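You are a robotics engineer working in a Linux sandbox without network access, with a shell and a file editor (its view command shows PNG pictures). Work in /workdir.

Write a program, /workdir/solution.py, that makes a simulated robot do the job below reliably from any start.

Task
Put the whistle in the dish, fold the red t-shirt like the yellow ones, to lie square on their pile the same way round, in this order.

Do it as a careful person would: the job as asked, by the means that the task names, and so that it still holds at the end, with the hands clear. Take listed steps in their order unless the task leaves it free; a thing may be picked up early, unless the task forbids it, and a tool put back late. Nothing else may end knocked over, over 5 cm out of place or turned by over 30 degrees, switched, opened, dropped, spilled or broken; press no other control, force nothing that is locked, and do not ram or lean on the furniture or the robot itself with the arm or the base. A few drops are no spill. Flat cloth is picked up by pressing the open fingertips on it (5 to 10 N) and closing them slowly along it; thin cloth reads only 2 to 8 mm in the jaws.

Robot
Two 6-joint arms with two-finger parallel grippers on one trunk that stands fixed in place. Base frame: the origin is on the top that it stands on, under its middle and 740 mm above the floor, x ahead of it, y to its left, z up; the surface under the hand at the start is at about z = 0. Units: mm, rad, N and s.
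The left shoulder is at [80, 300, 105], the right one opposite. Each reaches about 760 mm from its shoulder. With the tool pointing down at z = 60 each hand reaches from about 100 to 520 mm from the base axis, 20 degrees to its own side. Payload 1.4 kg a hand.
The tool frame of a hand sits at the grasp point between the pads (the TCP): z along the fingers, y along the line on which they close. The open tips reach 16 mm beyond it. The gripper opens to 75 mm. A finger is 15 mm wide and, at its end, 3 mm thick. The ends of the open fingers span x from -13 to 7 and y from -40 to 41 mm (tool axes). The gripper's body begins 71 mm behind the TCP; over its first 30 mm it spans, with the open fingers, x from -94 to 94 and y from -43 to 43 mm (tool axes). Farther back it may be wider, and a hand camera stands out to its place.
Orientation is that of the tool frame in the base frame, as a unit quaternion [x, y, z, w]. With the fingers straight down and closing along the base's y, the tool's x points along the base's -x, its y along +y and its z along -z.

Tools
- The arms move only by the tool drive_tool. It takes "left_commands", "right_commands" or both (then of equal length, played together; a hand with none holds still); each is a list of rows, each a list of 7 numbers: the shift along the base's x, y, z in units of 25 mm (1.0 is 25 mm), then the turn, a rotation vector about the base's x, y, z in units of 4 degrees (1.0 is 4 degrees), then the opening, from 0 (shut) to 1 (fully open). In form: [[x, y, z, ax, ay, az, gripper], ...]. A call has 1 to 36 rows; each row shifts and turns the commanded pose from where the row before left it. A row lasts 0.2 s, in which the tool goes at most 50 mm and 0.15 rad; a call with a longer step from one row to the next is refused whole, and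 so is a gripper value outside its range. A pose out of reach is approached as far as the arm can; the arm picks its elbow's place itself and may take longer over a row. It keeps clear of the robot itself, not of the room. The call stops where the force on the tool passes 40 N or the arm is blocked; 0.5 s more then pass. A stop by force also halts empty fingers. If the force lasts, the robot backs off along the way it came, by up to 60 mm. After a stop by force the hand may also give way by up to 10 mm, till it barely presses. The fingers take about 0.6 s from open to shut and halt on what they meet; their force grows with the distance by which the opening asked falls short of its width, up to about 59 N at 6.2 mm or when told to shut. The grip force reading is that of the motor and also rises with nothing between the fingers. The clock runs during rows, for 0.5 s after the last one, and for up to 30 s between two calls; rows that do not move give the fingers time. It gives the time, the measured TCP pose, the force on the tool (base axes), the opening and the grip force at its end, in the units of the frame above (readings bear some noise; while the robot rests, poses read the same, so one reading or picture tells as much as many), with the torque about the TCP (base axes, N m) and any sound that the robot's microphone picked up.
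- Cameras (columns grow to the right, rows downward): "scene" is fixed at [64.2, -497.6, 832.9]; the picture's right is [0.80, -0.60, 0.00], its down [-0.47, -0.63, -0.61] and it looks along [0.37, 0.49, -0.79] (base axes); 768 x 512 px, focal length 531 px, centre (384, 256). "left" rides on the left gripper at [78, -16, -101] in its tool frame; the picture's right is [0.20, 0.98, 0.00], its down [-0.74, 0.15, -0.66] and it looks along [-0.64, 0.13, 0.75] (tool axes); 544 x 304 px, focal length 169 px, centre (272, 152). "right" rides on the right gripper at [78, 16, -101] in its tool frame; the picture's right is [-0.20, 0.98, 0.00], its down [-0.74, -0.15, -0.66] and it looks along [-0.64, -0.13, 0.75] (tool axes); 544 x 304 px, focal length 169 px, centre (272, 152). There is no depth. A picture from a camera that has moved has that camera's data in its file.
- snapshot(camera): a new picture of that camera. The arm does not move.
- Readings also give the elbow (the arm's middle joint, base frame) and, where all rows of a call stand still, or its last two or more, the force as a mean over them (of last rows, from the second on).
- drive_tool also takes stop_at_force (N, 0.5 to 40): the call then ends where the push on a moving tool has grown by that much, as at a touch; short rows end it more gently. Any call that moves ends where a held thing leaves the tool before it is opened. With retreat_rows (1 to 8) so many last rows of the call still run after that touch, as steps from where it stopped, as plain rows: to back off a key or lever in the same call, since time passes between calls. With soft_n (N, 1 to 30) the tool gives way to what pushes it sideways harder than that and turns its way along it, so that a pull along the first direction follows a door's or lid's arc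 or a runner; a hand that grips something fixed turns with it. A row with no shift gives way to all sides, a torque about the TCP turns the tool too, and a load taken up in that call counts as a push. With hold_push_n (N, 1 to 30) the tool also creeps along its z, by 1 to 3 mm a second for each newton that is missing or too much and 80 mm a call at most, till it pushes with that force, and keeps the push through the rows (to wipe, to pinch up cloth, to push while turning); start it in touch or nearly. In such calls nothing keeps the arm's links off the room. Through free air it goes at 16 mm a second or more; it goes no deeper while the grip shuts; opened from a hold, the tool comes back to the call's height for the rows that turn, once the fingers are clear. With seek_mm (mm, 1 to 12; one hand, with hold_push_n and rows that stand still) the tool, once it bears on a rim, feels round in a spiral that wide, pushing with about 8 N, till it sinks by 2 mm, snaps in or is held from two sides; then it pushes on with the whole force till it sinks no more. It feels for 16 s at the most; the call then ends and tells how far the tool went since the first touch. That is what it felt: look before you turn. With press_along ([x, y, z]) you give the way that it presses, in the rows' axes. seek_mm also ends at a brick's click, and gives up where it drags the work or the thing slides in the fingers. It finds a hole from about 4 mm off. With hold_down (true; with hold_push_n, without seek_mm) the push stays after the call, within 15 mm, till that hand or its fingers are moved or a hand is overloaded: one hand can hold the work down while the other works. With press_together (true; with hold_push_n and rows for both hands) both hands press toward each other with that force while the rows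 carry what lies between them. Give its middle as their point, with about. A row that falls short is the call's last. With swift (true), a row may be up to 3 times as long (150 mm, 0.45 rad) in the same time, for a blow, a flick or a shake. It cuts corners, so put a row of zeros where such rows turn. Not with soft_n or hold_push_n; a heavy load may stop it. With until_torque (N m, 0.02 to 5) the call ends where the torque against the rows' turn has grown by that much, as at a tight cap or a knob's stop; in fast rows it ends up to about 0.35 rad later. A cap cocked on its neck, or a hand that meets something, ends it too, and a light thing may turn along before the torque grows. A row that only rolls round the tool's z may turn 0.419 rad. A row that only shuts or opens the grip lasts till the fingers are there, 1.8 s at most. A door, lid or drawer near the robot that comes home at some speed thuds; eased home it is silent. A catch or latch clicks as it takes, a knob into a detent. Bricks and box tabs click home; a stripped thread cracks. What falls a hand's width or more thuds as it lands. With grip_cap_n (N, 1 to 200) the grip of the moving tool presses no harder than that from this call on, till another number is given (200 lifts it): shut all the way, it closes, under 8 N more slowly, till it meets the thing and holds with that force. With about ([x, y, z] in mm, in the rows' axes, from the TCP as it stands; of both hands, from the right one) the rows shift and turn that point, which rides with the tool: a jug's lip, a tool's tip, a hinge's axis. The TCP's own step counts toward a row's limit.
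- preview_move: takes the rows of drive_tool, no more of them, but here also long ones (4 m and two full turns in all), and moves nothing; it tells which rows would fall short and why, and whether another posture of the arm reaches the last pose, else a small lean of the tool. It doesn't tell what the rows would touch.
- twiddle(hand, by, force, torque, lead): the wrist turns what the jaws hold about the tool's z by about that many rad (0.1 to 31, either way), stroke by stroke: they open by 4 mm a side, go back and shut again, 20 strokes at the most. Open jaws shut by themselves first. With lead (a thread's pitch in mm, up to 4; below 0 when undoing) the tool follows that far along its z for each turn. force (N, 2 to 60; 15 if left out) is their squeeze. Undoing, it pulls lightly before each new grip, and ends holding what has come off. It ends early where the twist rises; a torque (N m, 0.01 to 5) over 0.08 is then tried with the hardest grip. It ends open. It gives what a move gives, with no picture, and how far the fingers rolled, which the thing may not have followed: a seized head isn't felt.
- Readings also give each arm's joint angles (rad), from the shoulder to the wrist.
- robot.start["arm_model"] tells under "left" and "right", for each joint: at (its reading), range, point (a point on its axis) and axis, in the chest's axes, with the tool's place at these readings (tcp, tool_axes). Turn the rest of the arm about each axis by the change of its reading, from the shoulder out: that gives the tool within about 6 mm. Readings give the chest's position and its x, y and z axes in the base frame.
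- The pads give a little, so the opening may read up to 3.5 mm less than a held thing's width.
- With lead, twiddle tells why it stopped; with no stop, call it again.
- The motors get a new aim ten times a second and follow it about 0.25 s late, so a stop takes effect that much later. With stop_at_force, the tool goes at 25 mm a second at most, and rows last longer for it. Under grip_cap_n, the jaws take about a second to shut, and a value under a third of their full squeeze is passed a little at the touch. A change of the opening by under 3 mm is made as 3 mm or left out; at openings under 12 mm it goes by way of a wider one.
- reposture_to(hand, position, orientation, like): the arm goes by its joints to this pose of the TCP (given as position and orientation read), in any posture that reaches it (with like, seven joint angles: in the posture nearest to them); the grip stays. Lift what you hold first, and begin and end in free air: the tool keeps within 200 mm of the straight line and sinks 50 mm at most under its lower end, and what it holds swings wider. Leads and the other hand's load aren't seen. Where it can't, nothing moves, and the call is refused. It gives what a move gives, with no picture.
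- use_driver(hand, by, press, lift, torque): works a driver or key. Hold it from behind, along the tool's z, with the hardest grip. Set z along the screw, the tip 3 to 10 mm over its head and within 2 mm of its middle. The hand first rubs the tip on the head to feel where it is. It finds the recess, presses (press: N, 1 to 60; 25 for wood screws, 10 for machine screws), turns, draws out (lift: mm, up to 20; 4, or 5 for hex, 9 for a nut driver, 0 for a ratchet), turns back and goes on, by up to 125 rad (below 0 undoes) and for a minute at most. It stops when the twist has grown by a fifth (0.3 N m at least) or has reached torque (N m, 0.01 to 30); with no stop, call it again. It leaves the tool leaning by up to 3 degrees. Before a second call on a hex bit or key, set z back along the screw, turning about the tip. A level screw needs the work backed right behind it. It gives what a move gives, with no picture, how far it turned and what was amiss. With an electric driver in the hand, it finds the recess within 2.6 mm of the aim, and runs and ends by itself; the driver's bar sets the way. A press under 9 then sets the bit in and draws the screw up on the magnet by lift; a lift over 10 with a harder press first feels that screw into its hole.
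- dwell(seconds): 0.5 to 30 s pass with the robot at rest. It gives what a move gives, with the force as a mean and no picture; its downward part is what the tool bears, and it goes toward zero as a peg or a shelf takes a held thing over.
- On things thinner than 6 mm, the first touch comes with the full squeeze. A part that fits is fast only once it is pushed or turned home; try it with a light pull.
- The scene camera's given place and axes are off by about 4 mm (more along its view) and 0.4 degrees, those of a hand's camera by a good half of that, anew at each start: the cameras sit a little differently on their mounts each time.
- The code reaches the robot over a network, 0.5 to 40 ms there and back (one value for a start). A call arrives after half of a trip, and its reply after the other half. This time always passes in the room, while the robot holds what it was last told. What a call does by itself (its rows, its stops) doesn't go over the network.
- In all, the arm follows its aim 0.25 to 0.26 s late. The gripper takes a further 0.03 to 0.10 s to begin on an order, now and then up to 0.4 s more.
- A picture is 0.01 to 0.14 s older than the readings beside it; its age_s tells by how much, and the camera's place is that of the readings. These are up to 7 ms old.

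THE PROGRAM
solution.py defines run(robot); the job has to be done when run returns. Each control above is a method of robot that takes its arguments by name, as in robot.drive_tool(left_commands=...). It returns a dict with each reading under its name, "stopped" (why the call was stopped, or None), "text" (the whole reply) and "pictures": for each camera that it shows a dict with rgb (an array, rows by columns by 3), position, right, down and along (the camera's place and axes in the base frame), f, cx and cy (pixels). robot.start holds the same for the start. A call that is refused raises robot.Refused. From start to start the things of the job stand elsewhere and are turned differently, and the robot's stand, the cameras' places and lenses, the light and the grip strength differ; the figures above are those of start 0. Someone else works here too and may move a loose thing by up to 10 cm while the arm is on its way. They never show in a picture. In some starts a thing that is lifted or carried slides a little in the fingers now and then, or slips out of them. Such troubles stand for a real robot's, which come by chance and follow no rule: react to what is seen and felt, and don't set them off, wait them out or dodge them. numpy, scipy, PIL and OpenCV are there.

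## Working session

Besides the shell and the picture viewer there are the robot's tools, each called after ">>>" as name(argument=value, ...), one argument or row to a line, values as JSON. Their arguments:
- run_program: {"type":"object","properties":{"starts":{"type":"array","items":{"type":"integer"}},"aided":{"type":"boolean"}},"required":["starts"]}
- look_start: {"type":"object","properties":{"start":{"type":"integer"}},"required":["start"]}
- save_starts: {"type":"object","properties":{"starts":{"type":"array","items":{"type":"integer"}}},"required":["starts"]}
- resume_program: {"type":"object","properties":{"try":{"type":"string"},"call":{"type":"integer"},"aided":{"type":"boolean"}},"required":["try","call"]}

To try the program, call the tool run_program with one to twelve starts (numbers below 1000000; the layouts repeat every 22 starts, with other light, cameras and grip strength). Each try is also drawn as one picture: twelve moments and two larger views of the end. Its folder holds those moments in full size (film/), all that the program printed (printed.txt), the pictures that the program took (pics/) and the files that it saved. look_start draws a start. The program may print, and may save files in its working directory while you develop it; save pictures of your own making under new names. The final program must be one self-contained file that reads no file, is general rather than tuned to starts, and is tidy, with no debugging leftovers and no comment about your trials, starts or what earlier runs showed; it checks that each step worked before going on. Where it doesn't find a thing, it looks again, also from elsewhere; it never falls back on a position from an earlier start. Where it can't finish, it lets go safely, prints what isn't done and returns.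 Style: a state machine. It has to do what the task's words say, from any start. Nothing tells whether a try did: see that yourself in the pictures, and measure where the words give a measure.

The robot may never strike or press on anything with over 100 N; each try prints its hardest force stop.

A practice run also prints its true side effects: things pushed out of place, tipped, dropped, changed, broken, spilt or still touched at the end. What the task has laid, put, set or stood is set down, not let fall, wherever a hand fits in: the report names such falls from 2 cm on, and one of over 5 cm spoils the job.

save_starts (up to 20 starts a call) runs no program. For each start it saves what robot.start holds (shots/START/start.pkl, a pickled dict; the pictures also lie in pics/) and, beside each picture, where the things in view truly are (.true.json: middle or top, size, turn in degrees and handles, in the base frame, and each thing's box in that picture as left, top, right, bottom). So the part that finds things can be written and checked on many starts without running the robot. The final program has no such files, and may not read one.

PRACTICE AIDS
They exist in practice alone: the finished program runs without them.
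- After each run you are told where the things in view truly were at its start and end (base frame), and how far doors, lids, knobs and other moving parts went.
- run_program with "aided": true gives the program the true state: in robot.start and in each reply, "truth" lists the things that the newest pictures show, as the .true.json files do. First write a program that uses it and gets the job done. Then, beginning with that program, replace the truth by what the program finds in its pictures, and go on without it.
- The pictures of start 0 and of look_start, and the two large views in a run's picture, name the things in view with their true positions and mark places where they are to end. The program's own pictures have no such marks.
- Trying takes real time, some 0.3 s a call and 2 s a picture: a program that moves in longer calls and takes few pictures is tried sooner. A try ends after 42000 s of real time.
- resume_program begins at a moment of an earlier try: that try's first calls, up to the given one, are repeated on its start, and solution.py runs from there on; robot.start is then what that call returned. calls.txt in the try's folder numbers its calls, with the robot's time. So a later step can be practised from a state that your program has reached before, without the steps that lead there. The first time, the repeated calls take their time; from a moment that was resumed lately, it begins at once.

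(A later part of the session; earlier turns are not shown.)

>>> run_program(
  starts=[298,299,300,301,302,303,304,305,306,307,308,309],
)

```text
start 298: the program ran to its end; ended at 3302 s after 2200 calls; force stops 0; side effects: none; picture: runs/063_start298/film.png
truly, at the start (base frame, mm): whistle middle [523.0, 129.0, 11.0], turned 111.0 degrees; dish top [512.0, 253.0, 4.0], turned -5.0 degrees; red t-shirt middle [373.0, -298.0, 28.0], its own corners (two of the hem, then the upper outer ends) [[383.0, -239.0, 36.0], [398.0, -294.0, 1.0], [357.0, -350.0, 1.0], [345.0, -194.0, 15.0]], the middle of its top edge [312.0, -292.0, 2.0], 20% lying open; folded yellow t-shirt middle [288.0, 210.0, 39.0], turned 96.0 degrees; folded yellow t-shirt middle [283.0, 209.0, 18.0], turned 95.0 degrees; dish middle [512.0, 253.0, 9.0], turned -5.0 degrees; laundry board middle [287.0, 212.0, 4.0], turned 96.0 degrees
truly, at the end (base frame, mm): whistle middle [519.0, 258.0, 15.0], turned 177.0 degrees; dish top [512.0, 253.0, 4.0], turned -5.0 degrees; red t-shirt middle [315.0, 208.0, 67.0], its own corners (two of the hem, then the upper outer ends) [[243.0, 129.0, 53.0], [284.0, 265.0, 51.0], [255.0, 181.0, 51.0], [279.0, 241.0, 71.0]], the middle of its top edge [207.0, 214.0, 52.0], 27% lying open; folded yellow t-shirt middle [289.0, 214.0, 39.0], turned 96.0 degrees
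truly, parts that move: bedside lamp switch slides from 0 (shut) to 2 (open) mm: -0 at the start, -0 to -0 on the way, -0 at the end
The red t-shirt lies on the pile; its worst flaw (edges) is 98% of what is allowed.
The red t-shirt lies on the pile; its worst flaw (size) is 174% of what is allowed.
The red t-shirt lies on the pile; its worst flaw (size) is 161% of what is allowed.
The red t-shirt lies on the pile; its worst flaw (size) is 116% of what is allowed.
The red t-shirt lies on the pile; its worst flaw (outline) is 150% of what is allowed.
The red t-shirt lies on the pile; its worst flaw (edges) is 69% of what is allowed.

start 299: the simulator could not run this start; take another

start 300: the program ran to its end; ended at 355 s after 246 calls; force stops 0; side effects: none; picture: runs/063_start300/film.png
truly, at the start (base frame, mm): whistle middle [481.0, 145.0, 11.0], turned 117.0 degrees; dish top [509.0, 265.0, 4.0], turned 18.0 degrees; red t-shirt middle [352.0, -320.0, 28.0], its own corners (two of the hem, then the upper outer ends) [[348.0, -260.0, 36.0], [375.0, -310.0, 1.0], [348.0, -374.0, 1.0], [301.0, -225.0, 15.0]], the middle of its top edge [292.0, -328.0, 2.0], 20% lying open; folded yellow t-shirt middle [292.0, 208.0, 39.0], turned 87.0 degrees; dish middle [509.0, 265.0, 9.0], turned 18.0 degrees; folded yellow t-shirt middle [289.0, 214.0, 18.0], turned 86.0 degrees; laundry board middle [291.0, 210.0, 4.0], turned 86.0 degrees
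truly, at the end (base frame, mm): whistle middle [517.0, 265.0, 15.0], turned -161.0 degrees; dish top [509.0, 265.0, 4.0], turned 18.0 degrees; red t-shirt middle [308.0, 198.0, 64.0], its own corners (two of the hem, then the upper outer ends) [[210.0, 149.0, 54.0], [219.0, 274.0, 56.0], [268.0, 111.0, 64.0], [296.0, 253.0, 73.0]], the middle of its top edge [192.0, 223.0, 51.0], 26% lying open; folded yellow t-shirt middle [292.0, 208.0, 39.0], turned 87.0 degrees
truly, parts that move: bedside lamp switch slides from 0 (shut) to 2 (open) mm: -0 at the start, -0 to -0 on the way, -0 at the end
The red t-shirt lies on the pile; its worst flaw (outline) is 81% of what is allowed.

start 301: the program ran to its end; ended at 1296 s after 828 calls; force stops 0; side effects: none; picture: runs/063_start301/film.png
truly, at the start (base frame, mm): whistle middle [513.0, 160.0, 11.0], turned 110.0 degrees; dish top [523.0, 291.0, 4.0], turned 91.0 degrees; red t-shirt middle [409.0, -349.0, 28.0], its own corners (two of the hem, then the upper outer ends) [[401.0, -289.0, 36.0], [432.0, -337.0, 1.0], [409.0, -404.0, 1.0], [352.0, -258.0, 15.0]], the middle of its top edge [350.0, -361.0, 2.0], 20% lying open; dish middle [523.0, 291.0, 9.0], turned 91.0 degrees; folded yellow t-shirt middle [285.0, 182.0, 39.0], turned 83.0 degrees; folded yellow t-shirt middle [283.0, 191.0, 18.0], turned 82.0 degrees; laundry board middle [284.0, 183.0, 4.0], turned 82.0 degrees
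truly, at the end (base frame, mm): whistle middle [521.0, 288.0, 15.0], turned 89.0 degrees; dish top [523.0, 291.0, 4.0], turned 91.0 degrees; red t-shirt middle [296.0, 179.0, 63.0], its own corners (two of the hem, then the upper outer ends) [[207.0, 92.0, 23.0], [241.0, 278.0, 55.0], [220.0, 151.0, 55.0], [272.0, 210.0, 68.0]], the middle of its top edge [175.0, 189.0, 51.0], 30% lying open; folded yellow t-shirt middle [285.0, 182.0, 39.0], turned 83.0 degrees; folded yellow t-shirt middle [283.0, 191.0, 18.0], turned 82.0 degrees
truly, parts that move: bedside lamp switch slides from 0 (shut) to 2 (open) mm: -0 at the start, -0 to -0 on the way, -0 at the end
The red t-shirt lies on the pile; its worst flaw (outline) is 96% of what is allowed.
The red t-shirt lies on the pile; its worst flaw (size) is 102% of what is allowed.
The red t-shirt lies on the pile; its worst flaw (size) is 84% of what is allowed.

start 302: the program ran to its end; ended at 797 s after 554 calls; force stops 0; side effects: none; picture: runs/063_start302/film.png
truly, at the start (base frame, mm): whistle middle [514.0, 116.0, 11.0], turned 83.0 degrees; dish top [521.0, 293.0, 4.0], turned 102.0 degrees; red t-shirt middle [303.0, -384.0, 28.0], its own corners (two of the hem, then the upper outer ends) [[305.0, -324.0, 36.0], [328.0, -376.0, 1.0], [295.0, -438.0, 1.0], [262.0, -285.0, 15.0]], the middle of its top edge [243.0, -386.0, 2.0], 20% lying open; folded yellow t-shirt middle [296.0, 243.0, 39.0], turned 89.0 degrees; folded yellow t-shirt middle [293.0, 247.0, 18.0], turned 88.0 degrees; laundry board middle [295.0, 244.0, 4.0], turned 88.0 degrees; dish middle [521.0, 293.0, 9.0], turned 102.0 degrees; new millstone middle [330.0, -350.0, -314.0], turned 90.0 degrees
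truly, at the end (base frame, mm): whistle middle [528.0, 284.0, 15.0], turned 100.0 degrees; dish top [521.0, 293.0, 4.0], turned 102.0 degrees; red t-shirt middle [314.0, 240.0, 69.0], its own corners (two of the hem, then the upper outer ends) [[227.0, 219.0, 52.0], [247.0, 273.0, 59.0], [277.0, 158.0, 54.0], [293.0, 296.0, 90.0]], the middle of its top edge [197.0, 270.0, 60.0], 22% lying open; folded yellow t-shirt middle [296.0, 243.0, 39.0], turned 89.0 degrees
truly, parts that move: bedside lamp switch slides from 0 (shut) to 2 (open) mm: -0 at the start, -0 to -0 on the way, -0 at the end
The red t-shirt lies on the pile; its worst flaw (outline) is 145% of what is allowed.
The red t-shirt lies on the pile; its worst flaw (size) is 155% of what is allowed.
Not done: the red t-shirt does not lie neatly folded on the pile.

start 303: the program ran to its end; ended at 1024 s after 702 calls; force stops 0; side effects: none; picture: runs/063_start303/film.png
truly, at the start (base frame, mm): whistle middle [532.0, 151.0, 11.0], turned 69.0 degrees; dish top [520.0, 258.0, 4.0], turned 89.0 degrees; red t-shirt middle [416.0, -367.0, 28.0], its own corners (two of the hem, then the upper outer ends) [[412.0, -307.0, 36.0], [439.0, -357.0, 1.0], [413.0, -421.0, 1.0], [365.0, -272.0, 15.0]], the middle of its top edge [356.0, -375.0, 2.0], 20% lying open; folded yellow t-shirt middle [299.0, 209.0, 39.0], turned 82.0 degrees; folded yellow t-shirt middle [297.0, 219.0, 18.0], turned 81.0 degrees; dish middle [520.0, 258.0, 9.0], turned 89.0 degrees; laundry board middle [298.0, 211.0, 4.0], turned 82.0 degrees
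truly, at the end (base frame, mm): whistle middle [521.0, 261.0, 15.0], turned 91.0 degrees; dish top [520.0, 258.0, 4.0], turned 89.0 degrees; red t-shirt middle [309.0, 215.0, 64.0], its own corners (two of the hem, then the upper outer ends) [[207.0, 159.0, 55.0], [255.0, 300.0, 53.0], [234.0, 200.0, 57.0], [277.0, 244.0, 69.0]], the middle of its top edge [191.0, 236.0, 51.0], 29% lying open; folded yellow t-shirt middle [299.0, 211.0, 39.0], turned 82.0 degrees; folded yellow t-shirt middle [297.0, 220.0, 18.0], turned 81.0 degrees
truly, parts that move: bedside lamp switch slides from 0 (shut) to 2 (open) mm: -0 at the start, -0 to -0 on the way, -0 at the end
The red t-shirt lies on the pile; its worst flaw (size) is 99% of what is allowed.
The red t-shirt lies on the pile; its worst flaw (outline) is 147% of what is allowed.
The red t-shirt lies on the pile; its worst flaw (creases) is 58% of what is allowed.

start 304: the program ran to its end; ended at 1969 s after 1296 calls; force stops 0; side effects: none; picture: runs/063_start304/film.png
truly, at the start (base frame, mm): whistle middle [518.0, 153.0, 11.0], turned 118.0 degrees; dish top [495.0, 270.0, 4.0], turned -95.0 degrees; red t-shirt middle [360.0, -314.0, 28.0], its own corners (two of the hem, then the upper outer ends) [[355.0, -254.0, 36.0], [383.0, -303.0, 1.0], [358.0, -369.0, 1.0], [307.0, -220.0, 15.0]], the middle of its top edge [300.0, -323.0, 2.0], 20% lying open; folded yellow t-shirt middle [302.0, 257.0, 39.0], turned 91.0 degrees; folded yellow t-shirt middle [299.0, 261.0, 18.0], turned 90.0 degrees; dish middle [495.0, 270.0, 9.0], turned -95.0 degrees; laundry board middle [301.0, 259.0, 4.0], turned 90.0 degrees
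truly, at the end (base frame, mm): whistle middle [499.0, 269.0, 15.0], turned 88.0 degrees; dish top [495.0, 270.0, 4.0], turned -95.0 degrees; red t-shirt middle [335.0, 255.0, 65.0], its own corners (two of the hem, then the upper outer ends) [[254.0, 197.0, 60.0], [274.0, 325.0, 54.0], [282.0, 195.0, 65.0], [291.0, 278.0, 80.0]], the middle of its top edge [215.0, 255.0, 51.0], 27% lying open; folded yellow t-shirt middle [303.0, 259.0, 39.0], turned 90.0 degrees
truly, parts that move: bedside lamp switch slides from 0 (shut) to 2 (open) mm: -0 at the start, -0 to -0 on the way, -0 at the end
The red t-shirt lies on the pile; its worst flaw (edges) is 108% of what is allowed.
The red t-shirt lies on the pile; its worst flaw (size) is 150% of what is allowed.
The red t-shirt lies on the pile; its worst flaw (size) is 123% of what is allowed.
The red t-shirt lies on the pile; its worst flaw (outline) is 143% of what is allowed.
The red t-shirt lies on the pile; its worst flaw (edges) is 82% of what is allowed.

start 305: the program ran to its end; ended at 1363 s after 912 calls; force stops 0; side effects: none; picture: runs/063_start305/film.png
truly, at the start (base frame, mm): whistle middle [505.0, 189.0, 11.0], turned 104.0 degrees; dish top [514.0, 327.0, 4.0], turned 88.0 degrees; red t-shirt middle [407.0, -368.0, 28.0], its own corners (two of the hem, then the upper outer ends) [[434.0, -314.0, 36.0], [432.0, -371.0, 1.0], [376.0, -413.0, 1.0], [412.0, -260.0, 15.0]], the middle of its top edge [351.0, -344.0, 2.0], 20% lying open; folded yellow t-shirt middle [301.0, 232.0, 39.0], turned 87.0 degrees; folded yellow t-shirt middle [298.0, 238.0, 18.0], turned 86.0 degrees; laundry board middle [300.0, 233.0, 4.0], turned 87.0 degrees; dish middle [514.0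, 327.0, 9.0], turned 88.0 degrees
truly, at the end (base frame, mm): whistle middle [516.0, 330.0, 15.0], turned 85.0 degrees; dish top [516.0, 327.0, 4.0], turned 88.0 degrees; red t-shirt middle [307.0, 241.0, 63.0], its own corners (two of the hem, then the upper outer ends) [[211.0, 188.0, 59.0], [222.0, 342.0, 50.0], [224.0, 211.0, 55.0], [288.0, 283.0, 81.0]], the middle of its top edge [195.0, 233.0, 51.0], 29% lying open; folded yellow t-shirt middle [301.0, 233.0, 39.0], turned 87.0 degrees; folded yellow t-shirt middle [298.0, 238.0, 18.0], turned 86.0 degrees
truly, parts that move: bedside lamp switch slides from 0 (shut) to 2 (open) mm: -0 at the start, -0 to -0 on the way, -0 at the end
The red t-shirt lies on the pile; its worst flaw (size) is 195% of what is allowed.
The red t-shirt lies on the pile; its worst flaw (outline) is 109% of what is allowed.
The red t-shirt lies on the pile; its worst flaw (outline) is 110% of what is allowed.
The red t-shirt lies on the pile; its worst flaw (size) is 86% of what is allowed.

start 306: the program ran to its end; ended at 1297 s after 854 calls; force stops 0; side effects: none; picture: runs/063_start306/film.png
truly, at the start (base frame, mm): whistle middle [525.0, 163.0, 11.0], turned 112.0 degrees; dish top [531.0, 320.0, 4.0], turned 90.0 degrees; red t-shirt middle [366.0, -228.0, 28.0], its own corners (two of the hem, then the upper outer ends) [[368.0, -168.0, 36.0], [391.0, -220.0, 1.0], [358.0, -282.0, 1.0], [324.0, -129.0, 15.0]], the middle of its top edge [306.0, -230.0, 2.0], 20% lying open; folded yellow t-shirt middle [309.0, 268.0, 39.0], turned 88.0 degrees; folded yellow t-shirt middle [306.0, 273.0, 18.0], turned 88.0 degrees; laundry board middle [308.0, 269.0, 4.0], turned 88.0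 degrees; dish middle [531.0, 320.0, 9.0], turned 90.0 degrees
truly, at the end (base frame, mm): whistle middle [536.0, 317.0, 15.0], turned 90.0 degrees; dish top [531.0, 320.0, 4.0], turned 90.0 degrees; red t-shirt middle [339.0, 271.0, 67.0], its own corners (two of the hem, then the upper outer ends) [[277.0, 210.0, 57.0], [299.0, 317.0, 51.0], [281.0, 240.0, 62.0], [302.0, 311.0, 79.0]], the middle of its top edge [219.0, 267.0, 51.0], 26% lying open; folded yellow t-shirt middle [310.0, 269.0, 39.0], turned 88.0 degrees
truly, parts that move: bedside lamp switch slides from 0 (shut) to 2 (open) mm: -0 at the start, -0 to -0 on the way, -0 at the end
The red t-shirt lies on the pile; its worst flaw (size) is 114% of what is allowed.
The red t-shirt lies on the pile; its worst flaw (size) is 130% of what is allowed.
The red t-shirt lies on the pile; its worst flaw (outline) is 103% of what is allowed.
The red t-shirt lies on the pile; its worst flaw (size) is 83% of what is allowed.

start 307: the program ran to its end; ended at 1689 s after 1095 calls; force stops 0; side effects: none; picture: runs/063_start307/film.png
truly, at the start (base frame, mm): whistle middle [483.0, 165.0, 11.0], turned 97.0 degrees; dish top [510.0, 302.0, 4.0], turned 168.0 degrees; red t-shirt middle [359.0, -272.0, 28.0], its own corners (two of the hem, then the upper outer ends) [[376.0, -214.0, 36.0], [385.0, -271.0, 1.0], [338.0, -322.0, 1.0], [343.0, -165.0, 15.0]], the middle of its top edge [300.0, -259.0, 2.0], 20% lying open; folded yellow t-shirt middle [292.0, 282.0, 39.0], turned 92.0 degrees; folded yellow t-shirt middle [286.0, 284.0, 18.0], turned 91.0 degrees; laundry board middle [291.0, 284.0, 4.0], turned 92.0 degrees; dish middle [510.0, 302.0, 9.0], turned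 168.0 degrees
truly, at the end (base frame, mm): whistle middle [508.0, 304.0, 15.0], turned -12.0 degrees; dish top [510.0, 302.0, 4.0], turned 168.0 degrees; red t-shirt middle [307.0, 274.0, 65.0], its own corners (two of the hem, then the upper outer ends) [[229.0, 179.0, 32.0], [233.0, 360.0, 53.0], [245.0, 236.0, 60.0], [282.0, 316.0, 79.0]], the middle of its top edge [191.0, 276.0, 51.0], 27% lying open; folded yellow t-shirt middle [292.0, 283.0, 39.0], turned 92.0 degrees
truly, parts that move: bedside lamp switch slides from 0 (shut) to 2 (open) mm: -0 at the start, -0 to -0 on the way, -0 at the end
The red t-shirt lies on the pile; its worst flaw (creases) is 111% of what is allowed.
The red t-shirt lies on the pile; its worst flaw (edges) is 86% of what is allowed.

start 308: the program ran to its end; ended at 1885 s after 1285 calls; force stops 0; side effects: none; picture: runs/063_start308/film.png
truly, at the start (base frame, mm): whistle middle [472.0, 152.0, 11.0], turned 66.0 degrees; dish top [505.0, 248.0, 4.0], turned -170.0 degrees; red t-shirt middle [394.0, -366.0, 28.0], its own corners (two of the hem, then the upper outer ends) [[420.0, -312.0, 36.0], [419.0, -369.0, 1.0], [364.0, -412.0, 1.0], [396.0, -258.0, 15.0]], the middle of its top edge [337.0, -343.0, 2.0], 20% lying open; folded yellow t-shirt middle [282.0, 242.0, 39.0], turned 86.0 degrees; folded yellow t-shirt middle [279.0, 248.0, 18.0], turned 86.0 degrees; dish middle [505.0, 248.0, 9.0], turned -170.0 degrees; laundry board middle [281.0, 244.0, 4.0], turned 86.0 degrees
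truly, at the end (base frame, mm): whistle middle [526.0, 244.0, 13.0], turned 12.0 degrees; dish top [505.0, 248.0, 4.0], turned -170.0 degrees; red t-shirt middle [294.0, 236.0, 68.0], its own corners (two of the hem, then the upper outer ends) [[205.0, 174.0, 61.0], [256.0, 288.0, 51.0], [237.0, 202.0, 53.0], [239.0, 249.0, 71.0]], the middle of its top edge [180.0, 258.0, 52.0], 27% lying open; folded yellow t-shirt middle [282.0, 243.0, 39.0], turned 86.0 degrees
truly, parts that move: bedside lamp switch slides from 0 (shut) to 2 (open) mm: -0 at the start, -0 to -0 on the way, -0 at the end
The red t-shirt lies on the pile; its worst flaw (creases) is 146% of what is allowed.
The red t-shirt lies on the pile; its worst flaw (outline) is 93% of what is allowed.
The red t-shirt lies on the pile; its worst flaw (size) is 97% of what is allowed.
The red t-shirt lies on the pile; its worst flaw (size) is 56% of what is allowed.

start 309: the program ran to its end; ended at 1873 s after 1193 calls; force stops 0; side effects: none; picture: runs/063_start309/film.png
truly, at the start (base frame, mm): whistle middle [507.0, 156.0, 11.0], turned 118.0 degrees; dish top [514.0, 308.0, 4.0], turned 95.0 degrees; red t-shirt middle [316.0, -334.0, 28.0], its own corners (two of the hem, then the upper outer ends) [[316.0, -274.0, 36.0], [340.0, -325.0, 1.0], [311.0, -388.0, 1.0], [270.0, -237.0, 15.0]], the middle of its top edge [256.0, -339.0, 2.0], 20% lying open; folded yellow t-shirt middle [280.0, 222.0, 39.0], turned 84.0 degrees; dish middle [514.0, 308.0, 9.0], turned 95.0 degrees; folded yellow t-shirt middle [278.0, 230.0, 18.0], turned 84.0 degrees; laundry board middle [279.0, 224.0, 4.0], turned 84.0 degrees
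truly, at the end (base frame, mm): whistle middle [518.0, 303.0, 15.0], turned 97.0 degrees; dish top [514.0, 308.0, 4.0], turned 95.0 degrees; red t-shirt middle [307.0, 217.0, 65.0], its own corners (two of the hem, then the upper outer ends) [[210.0, 195.0, 56.0], [260.0, 301.0, 54.0], [243.0, 216.0, 51.0], [261.0, 228.0, 70.0]], the middle of its top edge [189.0, 238.0, 51.0], 30% lying open; folded yellow t-shirt middle [286.0, 217.0, 39.0], turned 84.0 degrees
truly, parts that move: bedside lamp switch slides from 0 (shut) to 2 (open) mm: -0 at the start, -0 to -0 on the way, -0 at the end
The red t-shirt lies on the pile; its worst flaw (outline) is 92% of what is allowed.
The red t-shirt lies on the pile; its worst flaw (outline) is 92% of what is allowed.
The red t-shirt lies on the pile; its worst flaw (creases) is 144% of what is allowed.
The red t-shirt lies on the pile; its worst flaw (size) is 77% of what is allowed.
```

```bash
cd /workdir; ls; ls runs | tail -15; ls runs/063_start302 runs/063_start302/pics | head -40; cat runs/063_start302/printed.txt; tail -40 runs/063_start302/calls.txt | cut -c1-260
```

```text
dev
pics
runs
shots
solution.py
src
start0
062_start295
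062_start296
062_start297
063_start298
063_start299
063_start300
063_start301
063_start302
063_start303
063_start304
063_start305
063_start306
063_start307
063_start308
063_start309
runs/063_start302:
calls.txt
film
film.png
pics
printed.txt
solution.py

runs/063_start302/pics:
000_left.json
000_left.png
000_right.json
000_right.png
000_scene.json
000_scene.png
001_scene.json
001_scene.png
003_scene.json
003_scene.png
004_left.json
004_left.png
005_right.json
005_right.png
007_scene.json
007_scene.png
008_left.json
008_left.png
009_right.json
009_right.png
011_scene.json
011_scene.png
012_left.json
012_left.png
013_right.json
013_right.png
015_left.json
015_left.png
026_left.json
026_left.png
035_scene.json
The red t-shirt lies on the pile; its worst flaw (outline) is 145% of what is allowed.
The red t-shirt lies on the pile; its worst flaw (size) is 155% of what is allowed.
Not done: the red t-shirt does not lie neatly folded on the pile.
515 778.4 s snapshot
516 778.4 s snapshot
517 778.8 s snapshot
518 780.1 s drive_tool
519 780.2 s snapshot
520 780.2 s snapshot
521 780.6 s snapshot
522 782.0 s drive_tool
523 782.0 s snapshot
524 782.0 s snapshot
525 782.5 s snapshot
526 783.8 s drive_tool
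527 783.9 s snapshot
528 783.9 s snapshot
529 784.3 s snapshot
530 785.7 s drive_tool
531 785.7 s snapshot
532 785.8 s snapshot
533 786.2 s snapshot
534 787.6 s drive_tool
535 787.6 s snapshot
536 787.6 s snapshot
537 788.1 s snapshot
538 789.4 s drive_tool
539 789.5 s snapshot
540 789.5 s snapshot
541 789.9 s snapshot
542 791.3 s drive_tool
543 791.3 s snapshot
544 791.3 s snapshot
545 791.8 s snapshot
546 793.1 s drive_tool
547 793.1 s snapshot
548 793.2 s snapshot
549 793.6 s snapshot
550 794.9 s drive_tool
551 794.9 s snapshot
552 795.0 s snapshot
553 795.4 s snapshot
554 796.7 s drive_tool
```

```bash
cd /workdir; cmp solution.py dev/old/solution_063.py && echo same; wc solution.py; cat src/job.py
```

```text
same
 1733 11132 92017 solution.py


MOST_SECONDS, MOST_STATES, MOST_FAILURES = 39000, 400, 10
FIRST_DEMAND = 0.82  # the flaw that passes at the first attempt; each further one may be a little worse, up to 1
FOLD_MM = 87.0  # from the shirt's middle to a side fold
MISSES = Grid((-40, -40), (41, 41), 2.5).points.reshape(-1, 3)

# A way to hang the shirt from two spots and lay it out again. length: between the hands, at most;
# drop: how far it hangs down; flap: what the left hand turns over at the end.
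Lay = namedtuple("Lay", "name spots length drop flap", defaults=(0,))


def pair(left, right):
    return {"left": left, "right": right}


def mirrored(point, origin, normal):
    return point - 2 * normal * ((point - origin) @ normal)


class Job:
    """The state machine. Each state is a method that returns the name of the next one."""

    def __init__(self, robot):
        self.robot = robot
        self.arms = Arms(robot)
        self.plan = self.arms.plan
        self.eyes = Eyes(self.arms)
        self.pile = self.dish = self.whistle = self.held = self.cloth = self.fit = self.choice = None
        self.front = 0.0
        self.history = []
        self.began, self.states, self.failures = time.time(), 0, 0
        self.whistle_done = self.shirt_done = False

    def run(self):
        state = "survey"
        while state != "done" and self.spent() < 1 and self.failures <= MOST_FAILURES:
            self.states += 1
            log("STATE", state)
            try:
                state = getattr(self, state)()
            except (Stuck, self.robot.Refused, ValueError) as trouble:  # ValueError: too little is in sight to measure
                log("TROUBLE", trouble, where())
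                self.failures += 1
                state = self.recover()
        self.let_go()
        with contextlib.suppress(Stuck, self.robot.Refused):
            self.arms.travel({h: self.arms.parked(h) for h in HANDS})
        if not self.whistle_done:
            print("Not done: the whistle is not in the dish.")
        if not self.shirt_done:
            print("Not done: the red t-shirt does not lie neatly folded on the pile.")

    def spent(self):
        """The share of its time and steps that the job has used."""
        return max((time.time() - self.began) / MOST_SECONDS, self.states / MOST_STATES)

    def recover(self):
        """The state to go on with after a step that did not work."""
        if self.held and self.arms.width("left") > 10 and self.failures < 6:
            return "place_whistle"
        self.let_go()
        if self.whistle_done and not self.shirt_done:
            return "inspect"
        return "find_whistle" if self.pile else "survey"

    # ---- Looking

    def look(self, lookout=0):
        grips = pair(0.0 if self.held else 0.3, 0.3)
        self.arms.travel({h: self.arms.parked(h, lookout)._replace(grip=grips[h]) for h in HANDS})
        pictures = []
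        for camera in ("scene",) + HANDS:
            pictures.append(self.eyes.picture(camera))
            self.eyes.learn(pictures[-1])
        return pictures

    def look_at_pile(self):
        """Pictures from straight over two opposite corners of the pile, where its height does not shift its edges."""
        arms, pictures = self.arms, []
        for lookout, corner in zip((1, 2), self.pile.corners()[::2]):
            axes = arms.parked("left", lookout).axes
            goal = pair(Pose(at_height(corner, 460) - axes @ LEFT_CAMERA, axes, 0.3), arms.parked("right"))
            arms.travel(*self.plan.track(goal, [goal]))
            pictures.append(self.eyes.picture("left"))
        return pictures

    def table(self):
        return TABLE.points[..., 0] < self.front - 12

    def free_table(self):
        """The table beside the pile, as far as the left hand reaches."""
        return self.table() & ~self.pile.holds(TABLE.points, 16) & (norm(TABLE.points - self.plan.kin["left"].base) < 700)

    def around(self, thing):
        return self.free_table() & (norm(TABLE.points - thing.centre) < 190)

    def search(self, find, area, pictures):
        """Find a thing, with more pictures from other places where need be."""
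        thing = find(pictures, area) or find(pictures[1:], area)
        for lookout in (3, 2, 0):
            if thing is None:
                more = self.look(lookout)
                pictures = pictures + more
                thing = find(pictures, area) or find(more, area) or find(more[1:], area)
        if thing is None:
            raise Stuck("a thing is not in sight")
        return thing

    def keep_off(self):
        self.plan.blocks = [self.pile._replace(half=self.pile.half + 12, top=PILE_TOP + 5), self.dish]

    def left_limit(self):
        """How far to the left the shirt may be spread."""
        return min(self.pile.corners()[:, 1].min() - 45, self.dish.corners()[:, 1].min() - 25, 60)

    def fold_limit(self):
        """How far to the left an edge may lie for both hands to take it, one behind the other."""
        rear, front = self.pile.corners()[2:, 1]
        return min(rear - 52, front - 82)

    def survey(self):
        """Learn the table top and find the pile."""
        self.eyes.learn(self.eyes.picture("scene"))
        pictures = self.look(0) + self.look(1)
        self.front = front_edge(pictures)
        self.pile = self.search(find_pile, self.table(), pictures)
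        log("pile", self.pile, "front", self.front, variant(self))
        return "find_whistle"

    # ---- Moving

    def reading(self, hand, point):
        """What the hand's position reads when it truly is at this point."""
        return point - self.eyes.error(hand, point)

    def stop(self, points, azimuths, leans=None, room=0):
        """Poses with the shut fingertips at these points."""
        tips = {h: self.plan.within_reach(h, self.reading(h, p), room) for h, p in points.items()}
        return {h: Pose.from_tip(p, self.plan.easy(h, p, azimuths[h], (leans or {}).get(h, 0)), 0.0) for h, p in tips.items()}

    def hover_and_look(self, poses, height, blind=()):
        """A picture from each hand over its pose. One that sees too little of the table takes its bearings from higher up."""
        self.arms.hover(poses, height)
        pictures = {h: self.eyes.picture(h) for h in poses if h not in blind}
        if lost := [h for h, picture in pictures.items() if picture.trust < 1]:
            for higher in (70, 0):
                self.arms.hover(poses, height + higher, 0)
                pictures.update({h: self.eyes.picture(h) for h in lost})
                log("  higher", higher, lost, [p.trust for p in pictures.values()])
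        return pictures

    def rehearse(self, poses):
        """Hover over poses that the hands are to reach later, to see how far off their readings are there."""
        self.hover_and_look({h: p._replace(grip=0.3) for h, p in poses.items()}, 45)
        log("  rehearse", [self.eyes.error(h, p.position) for h, p in poses.items()])

    def lower(self, hands):
        """Bring what these hands hold down to the table, clear of the pile and the dish."""
        start = {h: self.arms.aim[h] for h in hands}
        points = {h: at_height(self.whistle.centre, 6) if self.held else at_height(p.tip, 25) for h, p in start.items()}
        if not self.held:
            shift = Y * max(max(p[1] for p in points.values()) - self.left_limit() + 60, 0)
            points = {h: p - shift for h, p in points.items()}
        azimuths = {h: self.arms.joints(h)[0] - self.arms.joints(h)[5] for h in hands}
        above = {h: at_height(p, max(start[h].tip[2] * 0.8, 100)) for h, p in points.items()}
        self.arms.move(*self.plan.track(start, [self.stop(above, azimuths), self.stop(points, azimuths)]), by_joints=True)

    def height(self, hand):
        """How far the fingertips are over the table or the pile."""
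        tip = self.arms.aim[hand].tip
        return tip[2] - (PILE_TOP if self.pile and self.pile.holds(tip, 20) else 0)

    def let_go(self):
        """Lower what the hands may hold, open them and lift them clear."""
        arms = self.arms
        for hands in (HANDS, ["right"], ["left"]):
            arms.settle(hands)
            holding = [h for h in hands if arms.grip[h] == 0 and arms.width(h) > 1 and self.height(h) > 75]
            with contextlib.suppress(Stuck, self.robot.Refused):
                if holding:
                    self.lower(holding)
            busy = [h for h in hands if arms.grip[h] == 0 or self.height(h) < 65]
            with contextlib.suppress(Stuck, self.robot.Refused):
                if busy:
                    arms.release(busy, 0.45)
        with contextlib.suppress(Stuck, self.robot.Refused):
            arms.part()
        self.held = None

    # ---- The whistle

    def astride(self, point, thing):
        return self.plan.astride("left", point, thing.yaw, self.arms.pose("left").axes, self.held and self.held.axes)

    def close_look(self, find, thing, grip, distance):
        """Hover by a thing with the left hand until its camera shows the thing where it was expected."""
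        for _ in range(4):
            point = self.reading("left", thing.centre) + 24 * UP
            axes = self.astride(point, thing)
            self.arms.hover({"left": Pose(point - axes @ vec(18, 0, distance), axes, grip)}, 0, 50)
            area, pictures = self.around(thing), [self.eyes.picture("left")]
            found = find(pictures, area) or find(pictures + [self.eyes.picture("scene")], area)
            log("close", thing, found)
            if found and norm(found.centre - thing.centre) < 25 and abs(wrap(found.yaw - thing.yaw, np.pi)) < 0.35:
                return found
            before, thing = thing, found or self.search(find, self.free_table(), self.look(1))
            if not found and norm(thing.centre - before.centre) < 12:
                return thing
        raise Stuck("a thing does not stay put")

    def touch_down(self, thing, z, grip):
        """Lower the left hand over a thing to this height, and on until it touches."""
        arms = self.arms
        point = thing.centre - self.eyes.error("left", arms.pose("left").position) + z * UP
        pose = Pose(point, self.astride(point, thing), grip)
        arms.hover({"left": pose}, 42, 50)
        arms.move({"left": pose._replace(position=point + 24 * UP)}, pace=(10, 0.14))
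        arms.arrive({"left": arms.aim["left"]})
        arms.move({"left": arms.aim["left"]._replace(position=arms.aim["left"].position - 19 * UP)}, pace=(10, 0.14))
        arms.play([{"left": arms.aim["left"]}] * 7, hold_push_n=3, press_along=[0, 0, -1])
        arms.settle(["left"], 6.0)

    def find_whistle(self):
        """Find the whistle and the dish, and see whether the one lies in the other."""
        pictures = self.look(1)
        self.dish = self.search(find_dish, self.free_table(), pictures)
        self.whistle = self.search(find_whistle, self.free_table(), pictures)
        self.keep_off()
        log("whistle", self.whistle, "dish", self.dish)
        self.whistle_done = self.dish.holds(self.whistle.centre, -14)
        if not self.whistle_done:
            return "pick_whistle"
        self.failures = 0
        return "done" if self.shirt_done else "inspect"

    def pick_whistle(self):
        arms = self.arms
        self.whistle = self.close_look(find_whistle, self.whistle, 0.78, 95)
        self.touch_down(self.whistle, 16, 0.78)
        arms.move(arms.shifted(["left"], 3 * UP))
        arms.play([{"left": arms.aim["left"]._replace(grip=0.0)}], grip_cap_n=20)
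        if not 10 < arms.width("left") < 30:
            arms.release(["left"], 0.65)
            raise Stuck("the whistle is not in the jaws")
        self.held = arms.pose("left")
        arms.move(arms.shifted(["left"], 35 * UP), pace=(20, 0.14))
        return "place_whistle"

    def place_whistle(self):
        self.dish = self.close_look(find_dish, self.dish, 0.0, 150)
        self.arms.check_hold(["left"])
        self.touch_down(self.dish, self.held.position[2] + 4, 0.0)
        self.held = None
        self.arms.release(["left"], 0.42)
        return "find_whistle"

    # ---- Spreading the shirt

    def inspect(self):
        """Look at the shirt and choose the next step."""
        last = self.history[-1] if self.history and self.failures < 3 else None
        pictures = self.look(0)
        self.cloth = Cloth(View(pictures, 6))
        for lookout in (1, 2):
            if self.cloth.hidden > (0.02 if last in ("first side", "second side", "half") else 0.08):
                pictures += self.look(lookout)
                self.cloth = Cloth(View(pictures, 6))
        stacked = self.pile.holds(self.cloth.centre, 40)
        if stacked:
            self.cloth = Cloth(View(pictures, PILE_TOP + 15))
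        else:
            self.pile = find_pile(pictures, self.table()) or self.pile
        self.dish = find_dish(pictures, self.around(self.dish)) or self.dish
        self.keep_off()
        self.fit = max((Fit(self.cloth, shape) for shape in SHAPES), key=lambda fit: fit.score)
        dump(self, pictures)
        if last == "half" and stacked:
            self.did("stack")
            return "check_pile"
        if last in ("second side", "half") and self.squared(214, 22, 205):
            return "stack"
        if last in ("first side", "second side") and self.squared(425, 30, 203):
            return "fold_in_half"
        if last == "first side" and self.half_folded():
            return "fold_second_side"
        for self.choice in self.lays(last):
            if self.can_lay(self.choice):
                return "lay"
        return "drag_out"

    def did(self, name):
        self.history.append(name)
        self.failures = 0
        return "inspect"

    def spot(self, edge, inward=None, depth=27, **how):
        inward = self.cloth.inward(edge) if inward is None else inward
        return Spot.edge(edge + (depth + 4 * (self.failures % 3)) * inward, bearing(inward), **how)

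    def corner(self, place, outward):
        """The spot for the cloth's corner near a place of the fitted shape."""
        return self.spot(self.cloth.extreme(self.fit.rotation @ unit((*outward, 0)), self.fit.place(vec(*place, 0))))

    def edge(self, place):
        return self.spot(self.cloth.nearest_edge(self.fit.place(vec(*place, 0))))

    def hem_corner(self):
        """The spot for the far hem corner, taken from the side."""
        return self.spot(self.cloth.nearest_edge(self.fit.place(vec(150, -24, 0))), -self.fit.rotation[:, 0], 24,
                         play=0.3, tilt=0.08)

    def lays(self, last):
        """Ways to go on from how the shirt lies, the best first."""
        fit, cloth = self.fit, self.cloth
        shape = fit.shape if fit.score > (0.25 if last == "sleeves" else 0.42) and last else None
        twice = self.history[-2:] == [last] * 2
        if shape is SIDEWAYS and cloth.face_up and fit.score > 0.8 - 0.02 * self.history[-10:].count("diagonal"):
< truncated lines 321-450 >
...rack(arms.aim, stops)
        rows = arms.path(stops[0], pace=(48, 0.2), by_joints=True)
        rows += rows[-1:] * 4
        arms.play(rows + arms.through(stops[1:], rows[-1], pace=(55, 0.22), by_joints=True))
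        arms.check_hold(HANDS)
        arms.release(HANDS, brushes={"left": X} if lay.flap else {})
        return self.did(lay.name)

    def drag_spots(self):
        """Where one hand may take the shirt, the best first: a loose end, else anywhere inside its outline."""
        cloth = self.cloth
        beside = self.table() & ~self.pile.holds(TABLE.points, 55) & ~self.dish.holds(TABLE.points, 35)
        if self.failures < 2:
            if not self.history:
                tip = cloth.extreme(Y)
            else:
                tip = cloth.ends()[0] if self.history[-1] == "drag" else cloth.extreme(X)
            if TABLE.sample(beside, tip[None]):
                yield self.spot(tip, play=1.0)
        for area, z, angle in ((beside, 0, 2.0 * len(self.history)),
                               (self.pile.holds(TABLE.points, -30), PILE_TOP, self.pile.yaw + np.pi)):
            depth = np.minimum(cloth.depth, self.front - 35 - TABLE.points[..., 0]) * area
            inner = TABLE.points[depth > np.clip(depth.max() - 5, 15, 28)]
            for k in range(4 if len(inner) else 0):
                way = heading(angle + 2.0 * (self.failures + k))
                yield Spot.pinch(at_height(inner[(inner @ way).argmax()], z))

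    def plan_drag(self):
        top = vec(335, self.left_limit() - 90, 555)
        end = top - vec(5, 520, 531)
        for spot in self.drag_spots():
            up = [at_height(spot.point * (1 - s) + top * s, z + spot.point[2] * (1 - s))
                  for s, z in ((0, 65), (0.1, 205), (0.4, 390), (1, top[2]))]
            try:
                grasps, cost = self.plan_grasps({"right": spot}, {"right": top})
                if cost < 3.5:
                    return grasps, self.plan.track({"right": grasps["right"].pose}, [
                        self.stop({"right": p}, {"right": grasps["right"].azimuth})
                        for p in up + [top + (end - top) * s for s in (0.25, 0.5, 0.75, 1)]])
            except Stuck:
                continue
        raise Stuck("the shirt is out of reach")

    def drag_out(self):
        """Lift the shirt by one point and lay it out in a line, so that a far corner comes to its end."""
        grasps, stops = self.plan_drag()
        if self.cloth.level > PILE_TOP:
            self.arms.travel(pair(self.arms.parked("left", 1), self.arms.parked("right")))
        self.grasp(grasps, 100)
        self.lift(stops[:4], (90, 0.28))
        self.arms.move(*stops[4:], pace=(65, 0.25), by_joints=True)
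        self.arms.check_hold(["right"])
        self.arms.release(["right"], 0.45)
        return self.did("drag")

    # ---- Folding

    def first_fold(self):
        """A point of the folded edge, the direction across the shirt, and how far in the collar and the hem's corner lie."""
        fit = self.fit
        near = [self.cloth.extreme(-fit.rotation[:, 0], fit.place(vec(-FOLD_MM, y, 0)), 60) for y in (-340, -50)]
        across = np.cross(unit(near[1] - near[0]), UP)
        return near[0], across, *((fit.place(np.array([(0, -412, 0), (150, 0, 0)])) - near[0]) @ across)

    def half_folded(self):
        if self.fit.shape is not SIDEWAYS or self.cloth.face_up:
            return False
        collar, hem = self.first_fold()[2:]
        log("first fold: collar", collar, "hem", hem, self.cloth.area)
        return self.fit.score > 0.62 and abs(collar - FOLD_MM) < 22 and abs(hem - 143 - FOLD_MM) < 32

    def squared(self, length, tolerance, widest):
        """Whether the shirt lies beside the pile as a tidy rectangle of this length and of the pile's width."""
        box = self.cloth.box(np.pi / 2)
        log("squared", box, self.cloth.excess(box), self.cloth.cover(box))
        return (abs(2 * box.half[0] - length) < tolerance and 150 < 2 * box.half[1] < widest and self.cloth.cover(box) > 0.9
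                and self.cloth.excess(box).max() < 24 and not self.pile.holds(self.cloth.points).any())

    def dragged(self, drag, points):
        """How far points of the shirt's trailing end have come in a drag by about so much. It turns as it strays aside."""
        view, way = View([self.eyes.picture("scene")], 6), unit(drag)
        tail = (self.cloth.depth > -45) & ((TABLE.points - self.cloth.extreme(-way)) @ way < 70)
        moved = self.cloth.shift_in(view, TABLE.points[tail] + drag, drag, MISSES)
        log("dragged", drag, moved - drag)
        middle, angle = sum(points.values()) / 2, 0.055 + 0.003 * (moved - drag) @ np.cross(way, UP)
        return {h: moved + angle * np.cross(UP, p - middle) for h, p in points.items()}

    def turn_over(self, spots, goals, drag=0 * X):
        """Carry two spots of an edge in an arc to their goals, like the page of a book; drag the shirt first."""
        onward = unit(sum(goals[h] - s.point for h, s in spots.items()) * vec(1, 1, 0))
        spans = {h: (goals[h] - s.point) @ onward for h, s in spots.items()}

        def stop(grasps, angle, shifts):
            share = np.interp(angle, (0.6, 2.6), (0, 1))
            return self.stop({h: goals[h] + shifts[h] - span * onward * (1 + np.cos(angle)) / 2
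                              + min(0.45 * span, 150) * np.sin(angle) * UP for h, span in spans.items()},
                             {h: g.azimuth + share * flip_roll(g.bearing, onward) for h, g in grasps.items()},
                             dict.fromkeys(HANDS, 0.85 * share * np.cross(UP, onward)))

        def route(grasps, moved=pair(drag, drag)):
            pull, steps = drag + 16 * unit(drag), int(np.ceil(norm(drag) / 45))
            pulls = [min(k / steps, 1) * pull for k in range(steps + 2)] if steps else [drag]
            places = [(0.6, pair(shift, shift)) for shift in pulls]
            places += [(0.6 + (np.pi - 0.6) * s, {h: pull + (moved[h] - pull) * s for h in HANDS})
                       for s in np.linspace(0, 1, 9)[1:]]
            return self.plan.track({h: g.pose for h, g in grasps.items()}, [stop(grasps, *place) for place in places])

        later = ({h: p + drag for h, p in goals.items()}, 0.0, onward)
        self.rehearse(route(self.plan_grasps(spots, *later)[0])[-1])
        grasps, cost = self.plan_grasps(spots, *later)
        self.grasp(grasps)
        stops = route(grasps)
        log("turn", [s.point.round() for s in spots.values()], goals, drag, cost, self.plan.risk(stops))
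        poses([{h: g.pose for h, g in grasps.items()}] + stops)
        self.lift(stops[:-8] if drag.any() else stops, (35, 0.2))
        if drag.any():
            stops = route(grasps, self.dragged(drag, goals))
            peek(self)
            self.arms.move(*stops[-8:], pace=(35, 0.2), by_joints=True)
            self.arms.check_hold(HANDS)
        self.arms.arrive(stops[-1])
        peek(self)
        self.arms.release(HANDS, brushes=dict.fromkeys(HANDS, onward))

    def fold_second_side(self):
        """Turn the far side over, a little farther at the hem than at the sleeve, which keeps it shut later on."""
        edge, across, collar, hem = self.first_fold()
        spots = pair(self.hem_corner(), self.spot(self.cloth.nearest_edge(self.fit.place(vec(236, -291, 0))),
                                                  self.fit.rotation @ heading(np.pi + 0.3), 23, play=0.3, tilt=0.15))
        pleats = np.clip(collar + 214 - (spots["right"].point - edge) @ across, 0, 20)
        widths = pair(np.clip(hem - 76, 146, 158), np.clip(2 * collar + 4, 172, 177) - pleats / 2)
        log("second: d", [(s.point - edge) @ across for s in spots.values()], "collar", collar, "hem", hem)
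        left, right = (s.point + (widths[h] - (s.point - edge) @ across) * across for h, s in spots.items())
        normal = np.cross(unit(left - right), UP)
        self.turn_over(spots, {h: mirrored(s.point, left, normal) + 15 * UP for h, s in spots.items()})
        return self.did("second side")

    def fold_in_half(self):
        """Draw the strip by its hem to where both hands have room, and lay the hem on the shoulders."""
        box = self.cloth.box(np.pi / 2)
        along, sides = heading(box.yaw), pair(heading(box.yaw - np.pi / 2), heading(box.yaw + np.pi / 2))
        depth, aside = 26 + 4 * self.failures, (3 + 3 * self.failures) * sides["left"]
        spots = {h: Spot(self.cloth.inside_corner(along, side, depth, 22 - aside @ side), box.yaw + np.pi + 0.14, 0.3,
                         depth + 21.0, (0.17, 0.08, 0), -0.25 * side * (h == "right")) for h, side in sides.items()}
        half = norm(spots["left"].point - spots["right"].point) / 2 + 3
        middle = box.centre - (box.half[0] - depth - 18) * along + 9 * sides["left"] + aside + 20 * UP
        goals = {h: middle + half * side for h, side in sides.items()}
        distance = max(min(self.fold_limit(), 20) - box.centre[1], 0)
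        ahead = np.clip(290 - box.centre[0] - distance * along[0], 0, 0.14 * distance)
        self.turn_over(spots, goals, distance * along + ahead * X)
        return self.did("half")

    def stack_route(self, box, grasps, points):
        """Stops for the hands that hold the folded shirt at these points: nine up and over to the pile, the rest down on it."""
        pile, along, out = self.pile, heading(box.yaw), heading(self.pile.yaw)
        start, collar = sum(points.values()) / 2, box.local(self.cloth.collar(box))
        offsets = {h: 1.03 * (p - start) for h, p in points.items()}
        hang, swing = box.local(start)[0] - collar[0], wrap(pile.yaw + np.pi - box.yaw)
        edge = pile.centre - FOLDED_HALF[0] * out + (0.3 * collar[1] + 7) * np.cross(UP, out) + pile.top * UP

        def frame(swung, flipped):
            return turn(swing * swung * UP) @ turn(np.pi * flipped * np.cross(along, UP))

        def upright(z):
            """The place at this height over the pile that is nearest to its rear edge and within the left hand's reach."""
            place = edge - 17 * np.cross(UP, out) + z * UP
            tip = self.reading("left", place + frame(1, 0.5) @ offsets["left"])
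            return place + out * ((self.plan.within_reach("left", tip - 8 * out, 3) - tip) @ out - 4)

        def stop(centre, swung, flipped):
            ridges = {h: heading(g.bearing + np.pi / 2) for h, g in grasps.items()}
            azimuths = {h: g.azimuth + swing * swung + flip_roll(g.bearing, -along) * flipped for h, g in grasps.items()}
            return (self.stop({h: centre + frame(swung, flipped) @ offset for h, offset in offsets.items()}, azimuths,
                              dict.fromkeys(HANDS, 1.4 * np.cross(UP, out) * max(flipped - 0.5, 0)), 3),
                    {h: (ridges[h] @ g.pose.axes, frame(swung, flipped) @ ridges[h]) for h, g in grasps.items()})

        top, over, touch = start - 0.6 * hang * along + (hang + 90) * UP, upright(hang + 52), upright(hang - 2)
        end = edge + (100 + hang / 2) * out + 23 * UP
        places = [(start + (top - start) * vec(s * s, s * s, s), 0, s / 2) for s in (0.2, 0.45, 0.7, 1)]
        places += [(top + (over - top) * s, min(1.25 * s, 1), 0.5) for s in (0.2, 0.4, 0.6, 0.8, 1)]
        places += [(touch + (end - touch) * vec(s, s, s ** 1.25), 1, 0.5 + s / 2) for s in np.linspace(0, 1, 7)]
        log("route", list(points.values()), hang, pile, end)
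        return self.plan.track({h: g.pose for h, g in grasps.items()}, *zip(*(stop(*place) for place in places)))

    def near_corner(self, point, end, side, depth):
        """The place for the right hand inside a corner of the folded shirt, as it sees it from over this point."""
        pose = Pose.from_tip(self.reading("right", point) + 25 * end - 15 * side, tool_frame(bearing(side), 0.45), 0.3)
        view = View([self.hover_and_look({"right": pose}, 75)["right"]], self.cloth.level)
        return Cloth(view, 2000).inside_corner(end, -side, depth, 40)

    def stack(self):
        """Lift the folded shirt by its fold, set its collar on that of the pile and lay it down from there."""
        arms, box, depth = self.arms, self.cloth.box(np.pi / 2), 32 + 4 * self.failures
        along, side, inward = heading(box.yaw), heading(box.yaw - np.pi / 2), box.yaw + np.pi + 0.17
        points = {h: self.cloth.rim(box.centre + aside * side, along) + depth * heading(inward)
                  for h, aside in pair(60, -60).items()}
        spots = {h: Spot(points[h], inward, 0.15, depth + 22.0, (0.28, 0.2), lean * side)
                 for h, lean in pair(-0.25, 0.45).items()}
        miss = np.clip(self.near_corner(points["right"], along, side, depth + 1) - points["right"], -25, 25)
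        pile = self.pile = self.search(find_pile, self.table(), keep(self, self.look_at_pile()))
        out = heading(pile.yaw)
        later = ({h: pile.centre + 75 * out + aside * np.cross(UP, out) for h, aside in pair(60, -60).items()},
                 wrap(pile.yaw + np.pi - box.yaw), -along)
        self.rehearse(self.stack_route(box, self.plan_grasps(spots, *later)[0], points)[-1])
        grasps, cost = self.plan_grasps(spots, *later)
        misses = self.grasp(grasps, known={"right": miss})
        points = {h: p + misses[h] for h, p in points.items()}
        points["right"] += 6 * (along - side)  # the leaning hand holds the cloth behind its fingertips
        if min(map(arms.width, HANDS)) < 4.2 and self.failures < 2:
            raise Stuck("a hand does not hold all layers")
        stops = self.stack_route(box, grasps, points)
        log("stack", cost, self.plan.risk(stops))
        poses([{h: g.pose for h, g in grasps.items()}] + stops)
        self.lift(stops[:9], (35, 0.2))
        arms.arrive(stops[8])
        peek(self)
        arms.play(arms.through(stops[9:], pace=(28, 0.2), by_joints=True), slack=80)
        arms.check_hold(HANDS)
        arms.arrive(stops[-1])
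        peek(self)
        arms.release(HANDS, 0.42, pair(out, out + 0.45 * UP))
        self.did("stack")
        return "check_pile"

    def check_pile(self):
        """A shirt that does not lie neatly on the pile is taken off and folded anew."""
        pictures = self.look_at_pile() + [self.eyes.picture("scene")]
        pictures[-1].trust = 0.05
        keep(self, pictures)
        self.cloth = Cloth(View(pictures, PILE_TOP + 10, 40))
        flaw, name = max((flaw, name) for name, flaw in self.cloth.flaws(self.pile).items())
        print(f"The red t-shirt lies on the pile; its worst flaw ({name}) is {flaw:.0%} of what is allowed.")
        log("ON PILE", self.cloth.box(self.pile.yaw), self.pile, flaw, self.cloth.flaws(self.pile))
        dump(self, pictures, PILE_TOP + 10, 40)
        if flaw >= min(FIRST_DEMAND + 0.04 * (self.history.count("stack") - 1), 1) and self.spent() < 0.72:
            return "inspect"
        self.shirt_done = flaw < 1
        return "find_whistle" if self.shirt_done else "done"


def run(robot):
    Job(Traced(robot)).run()
```

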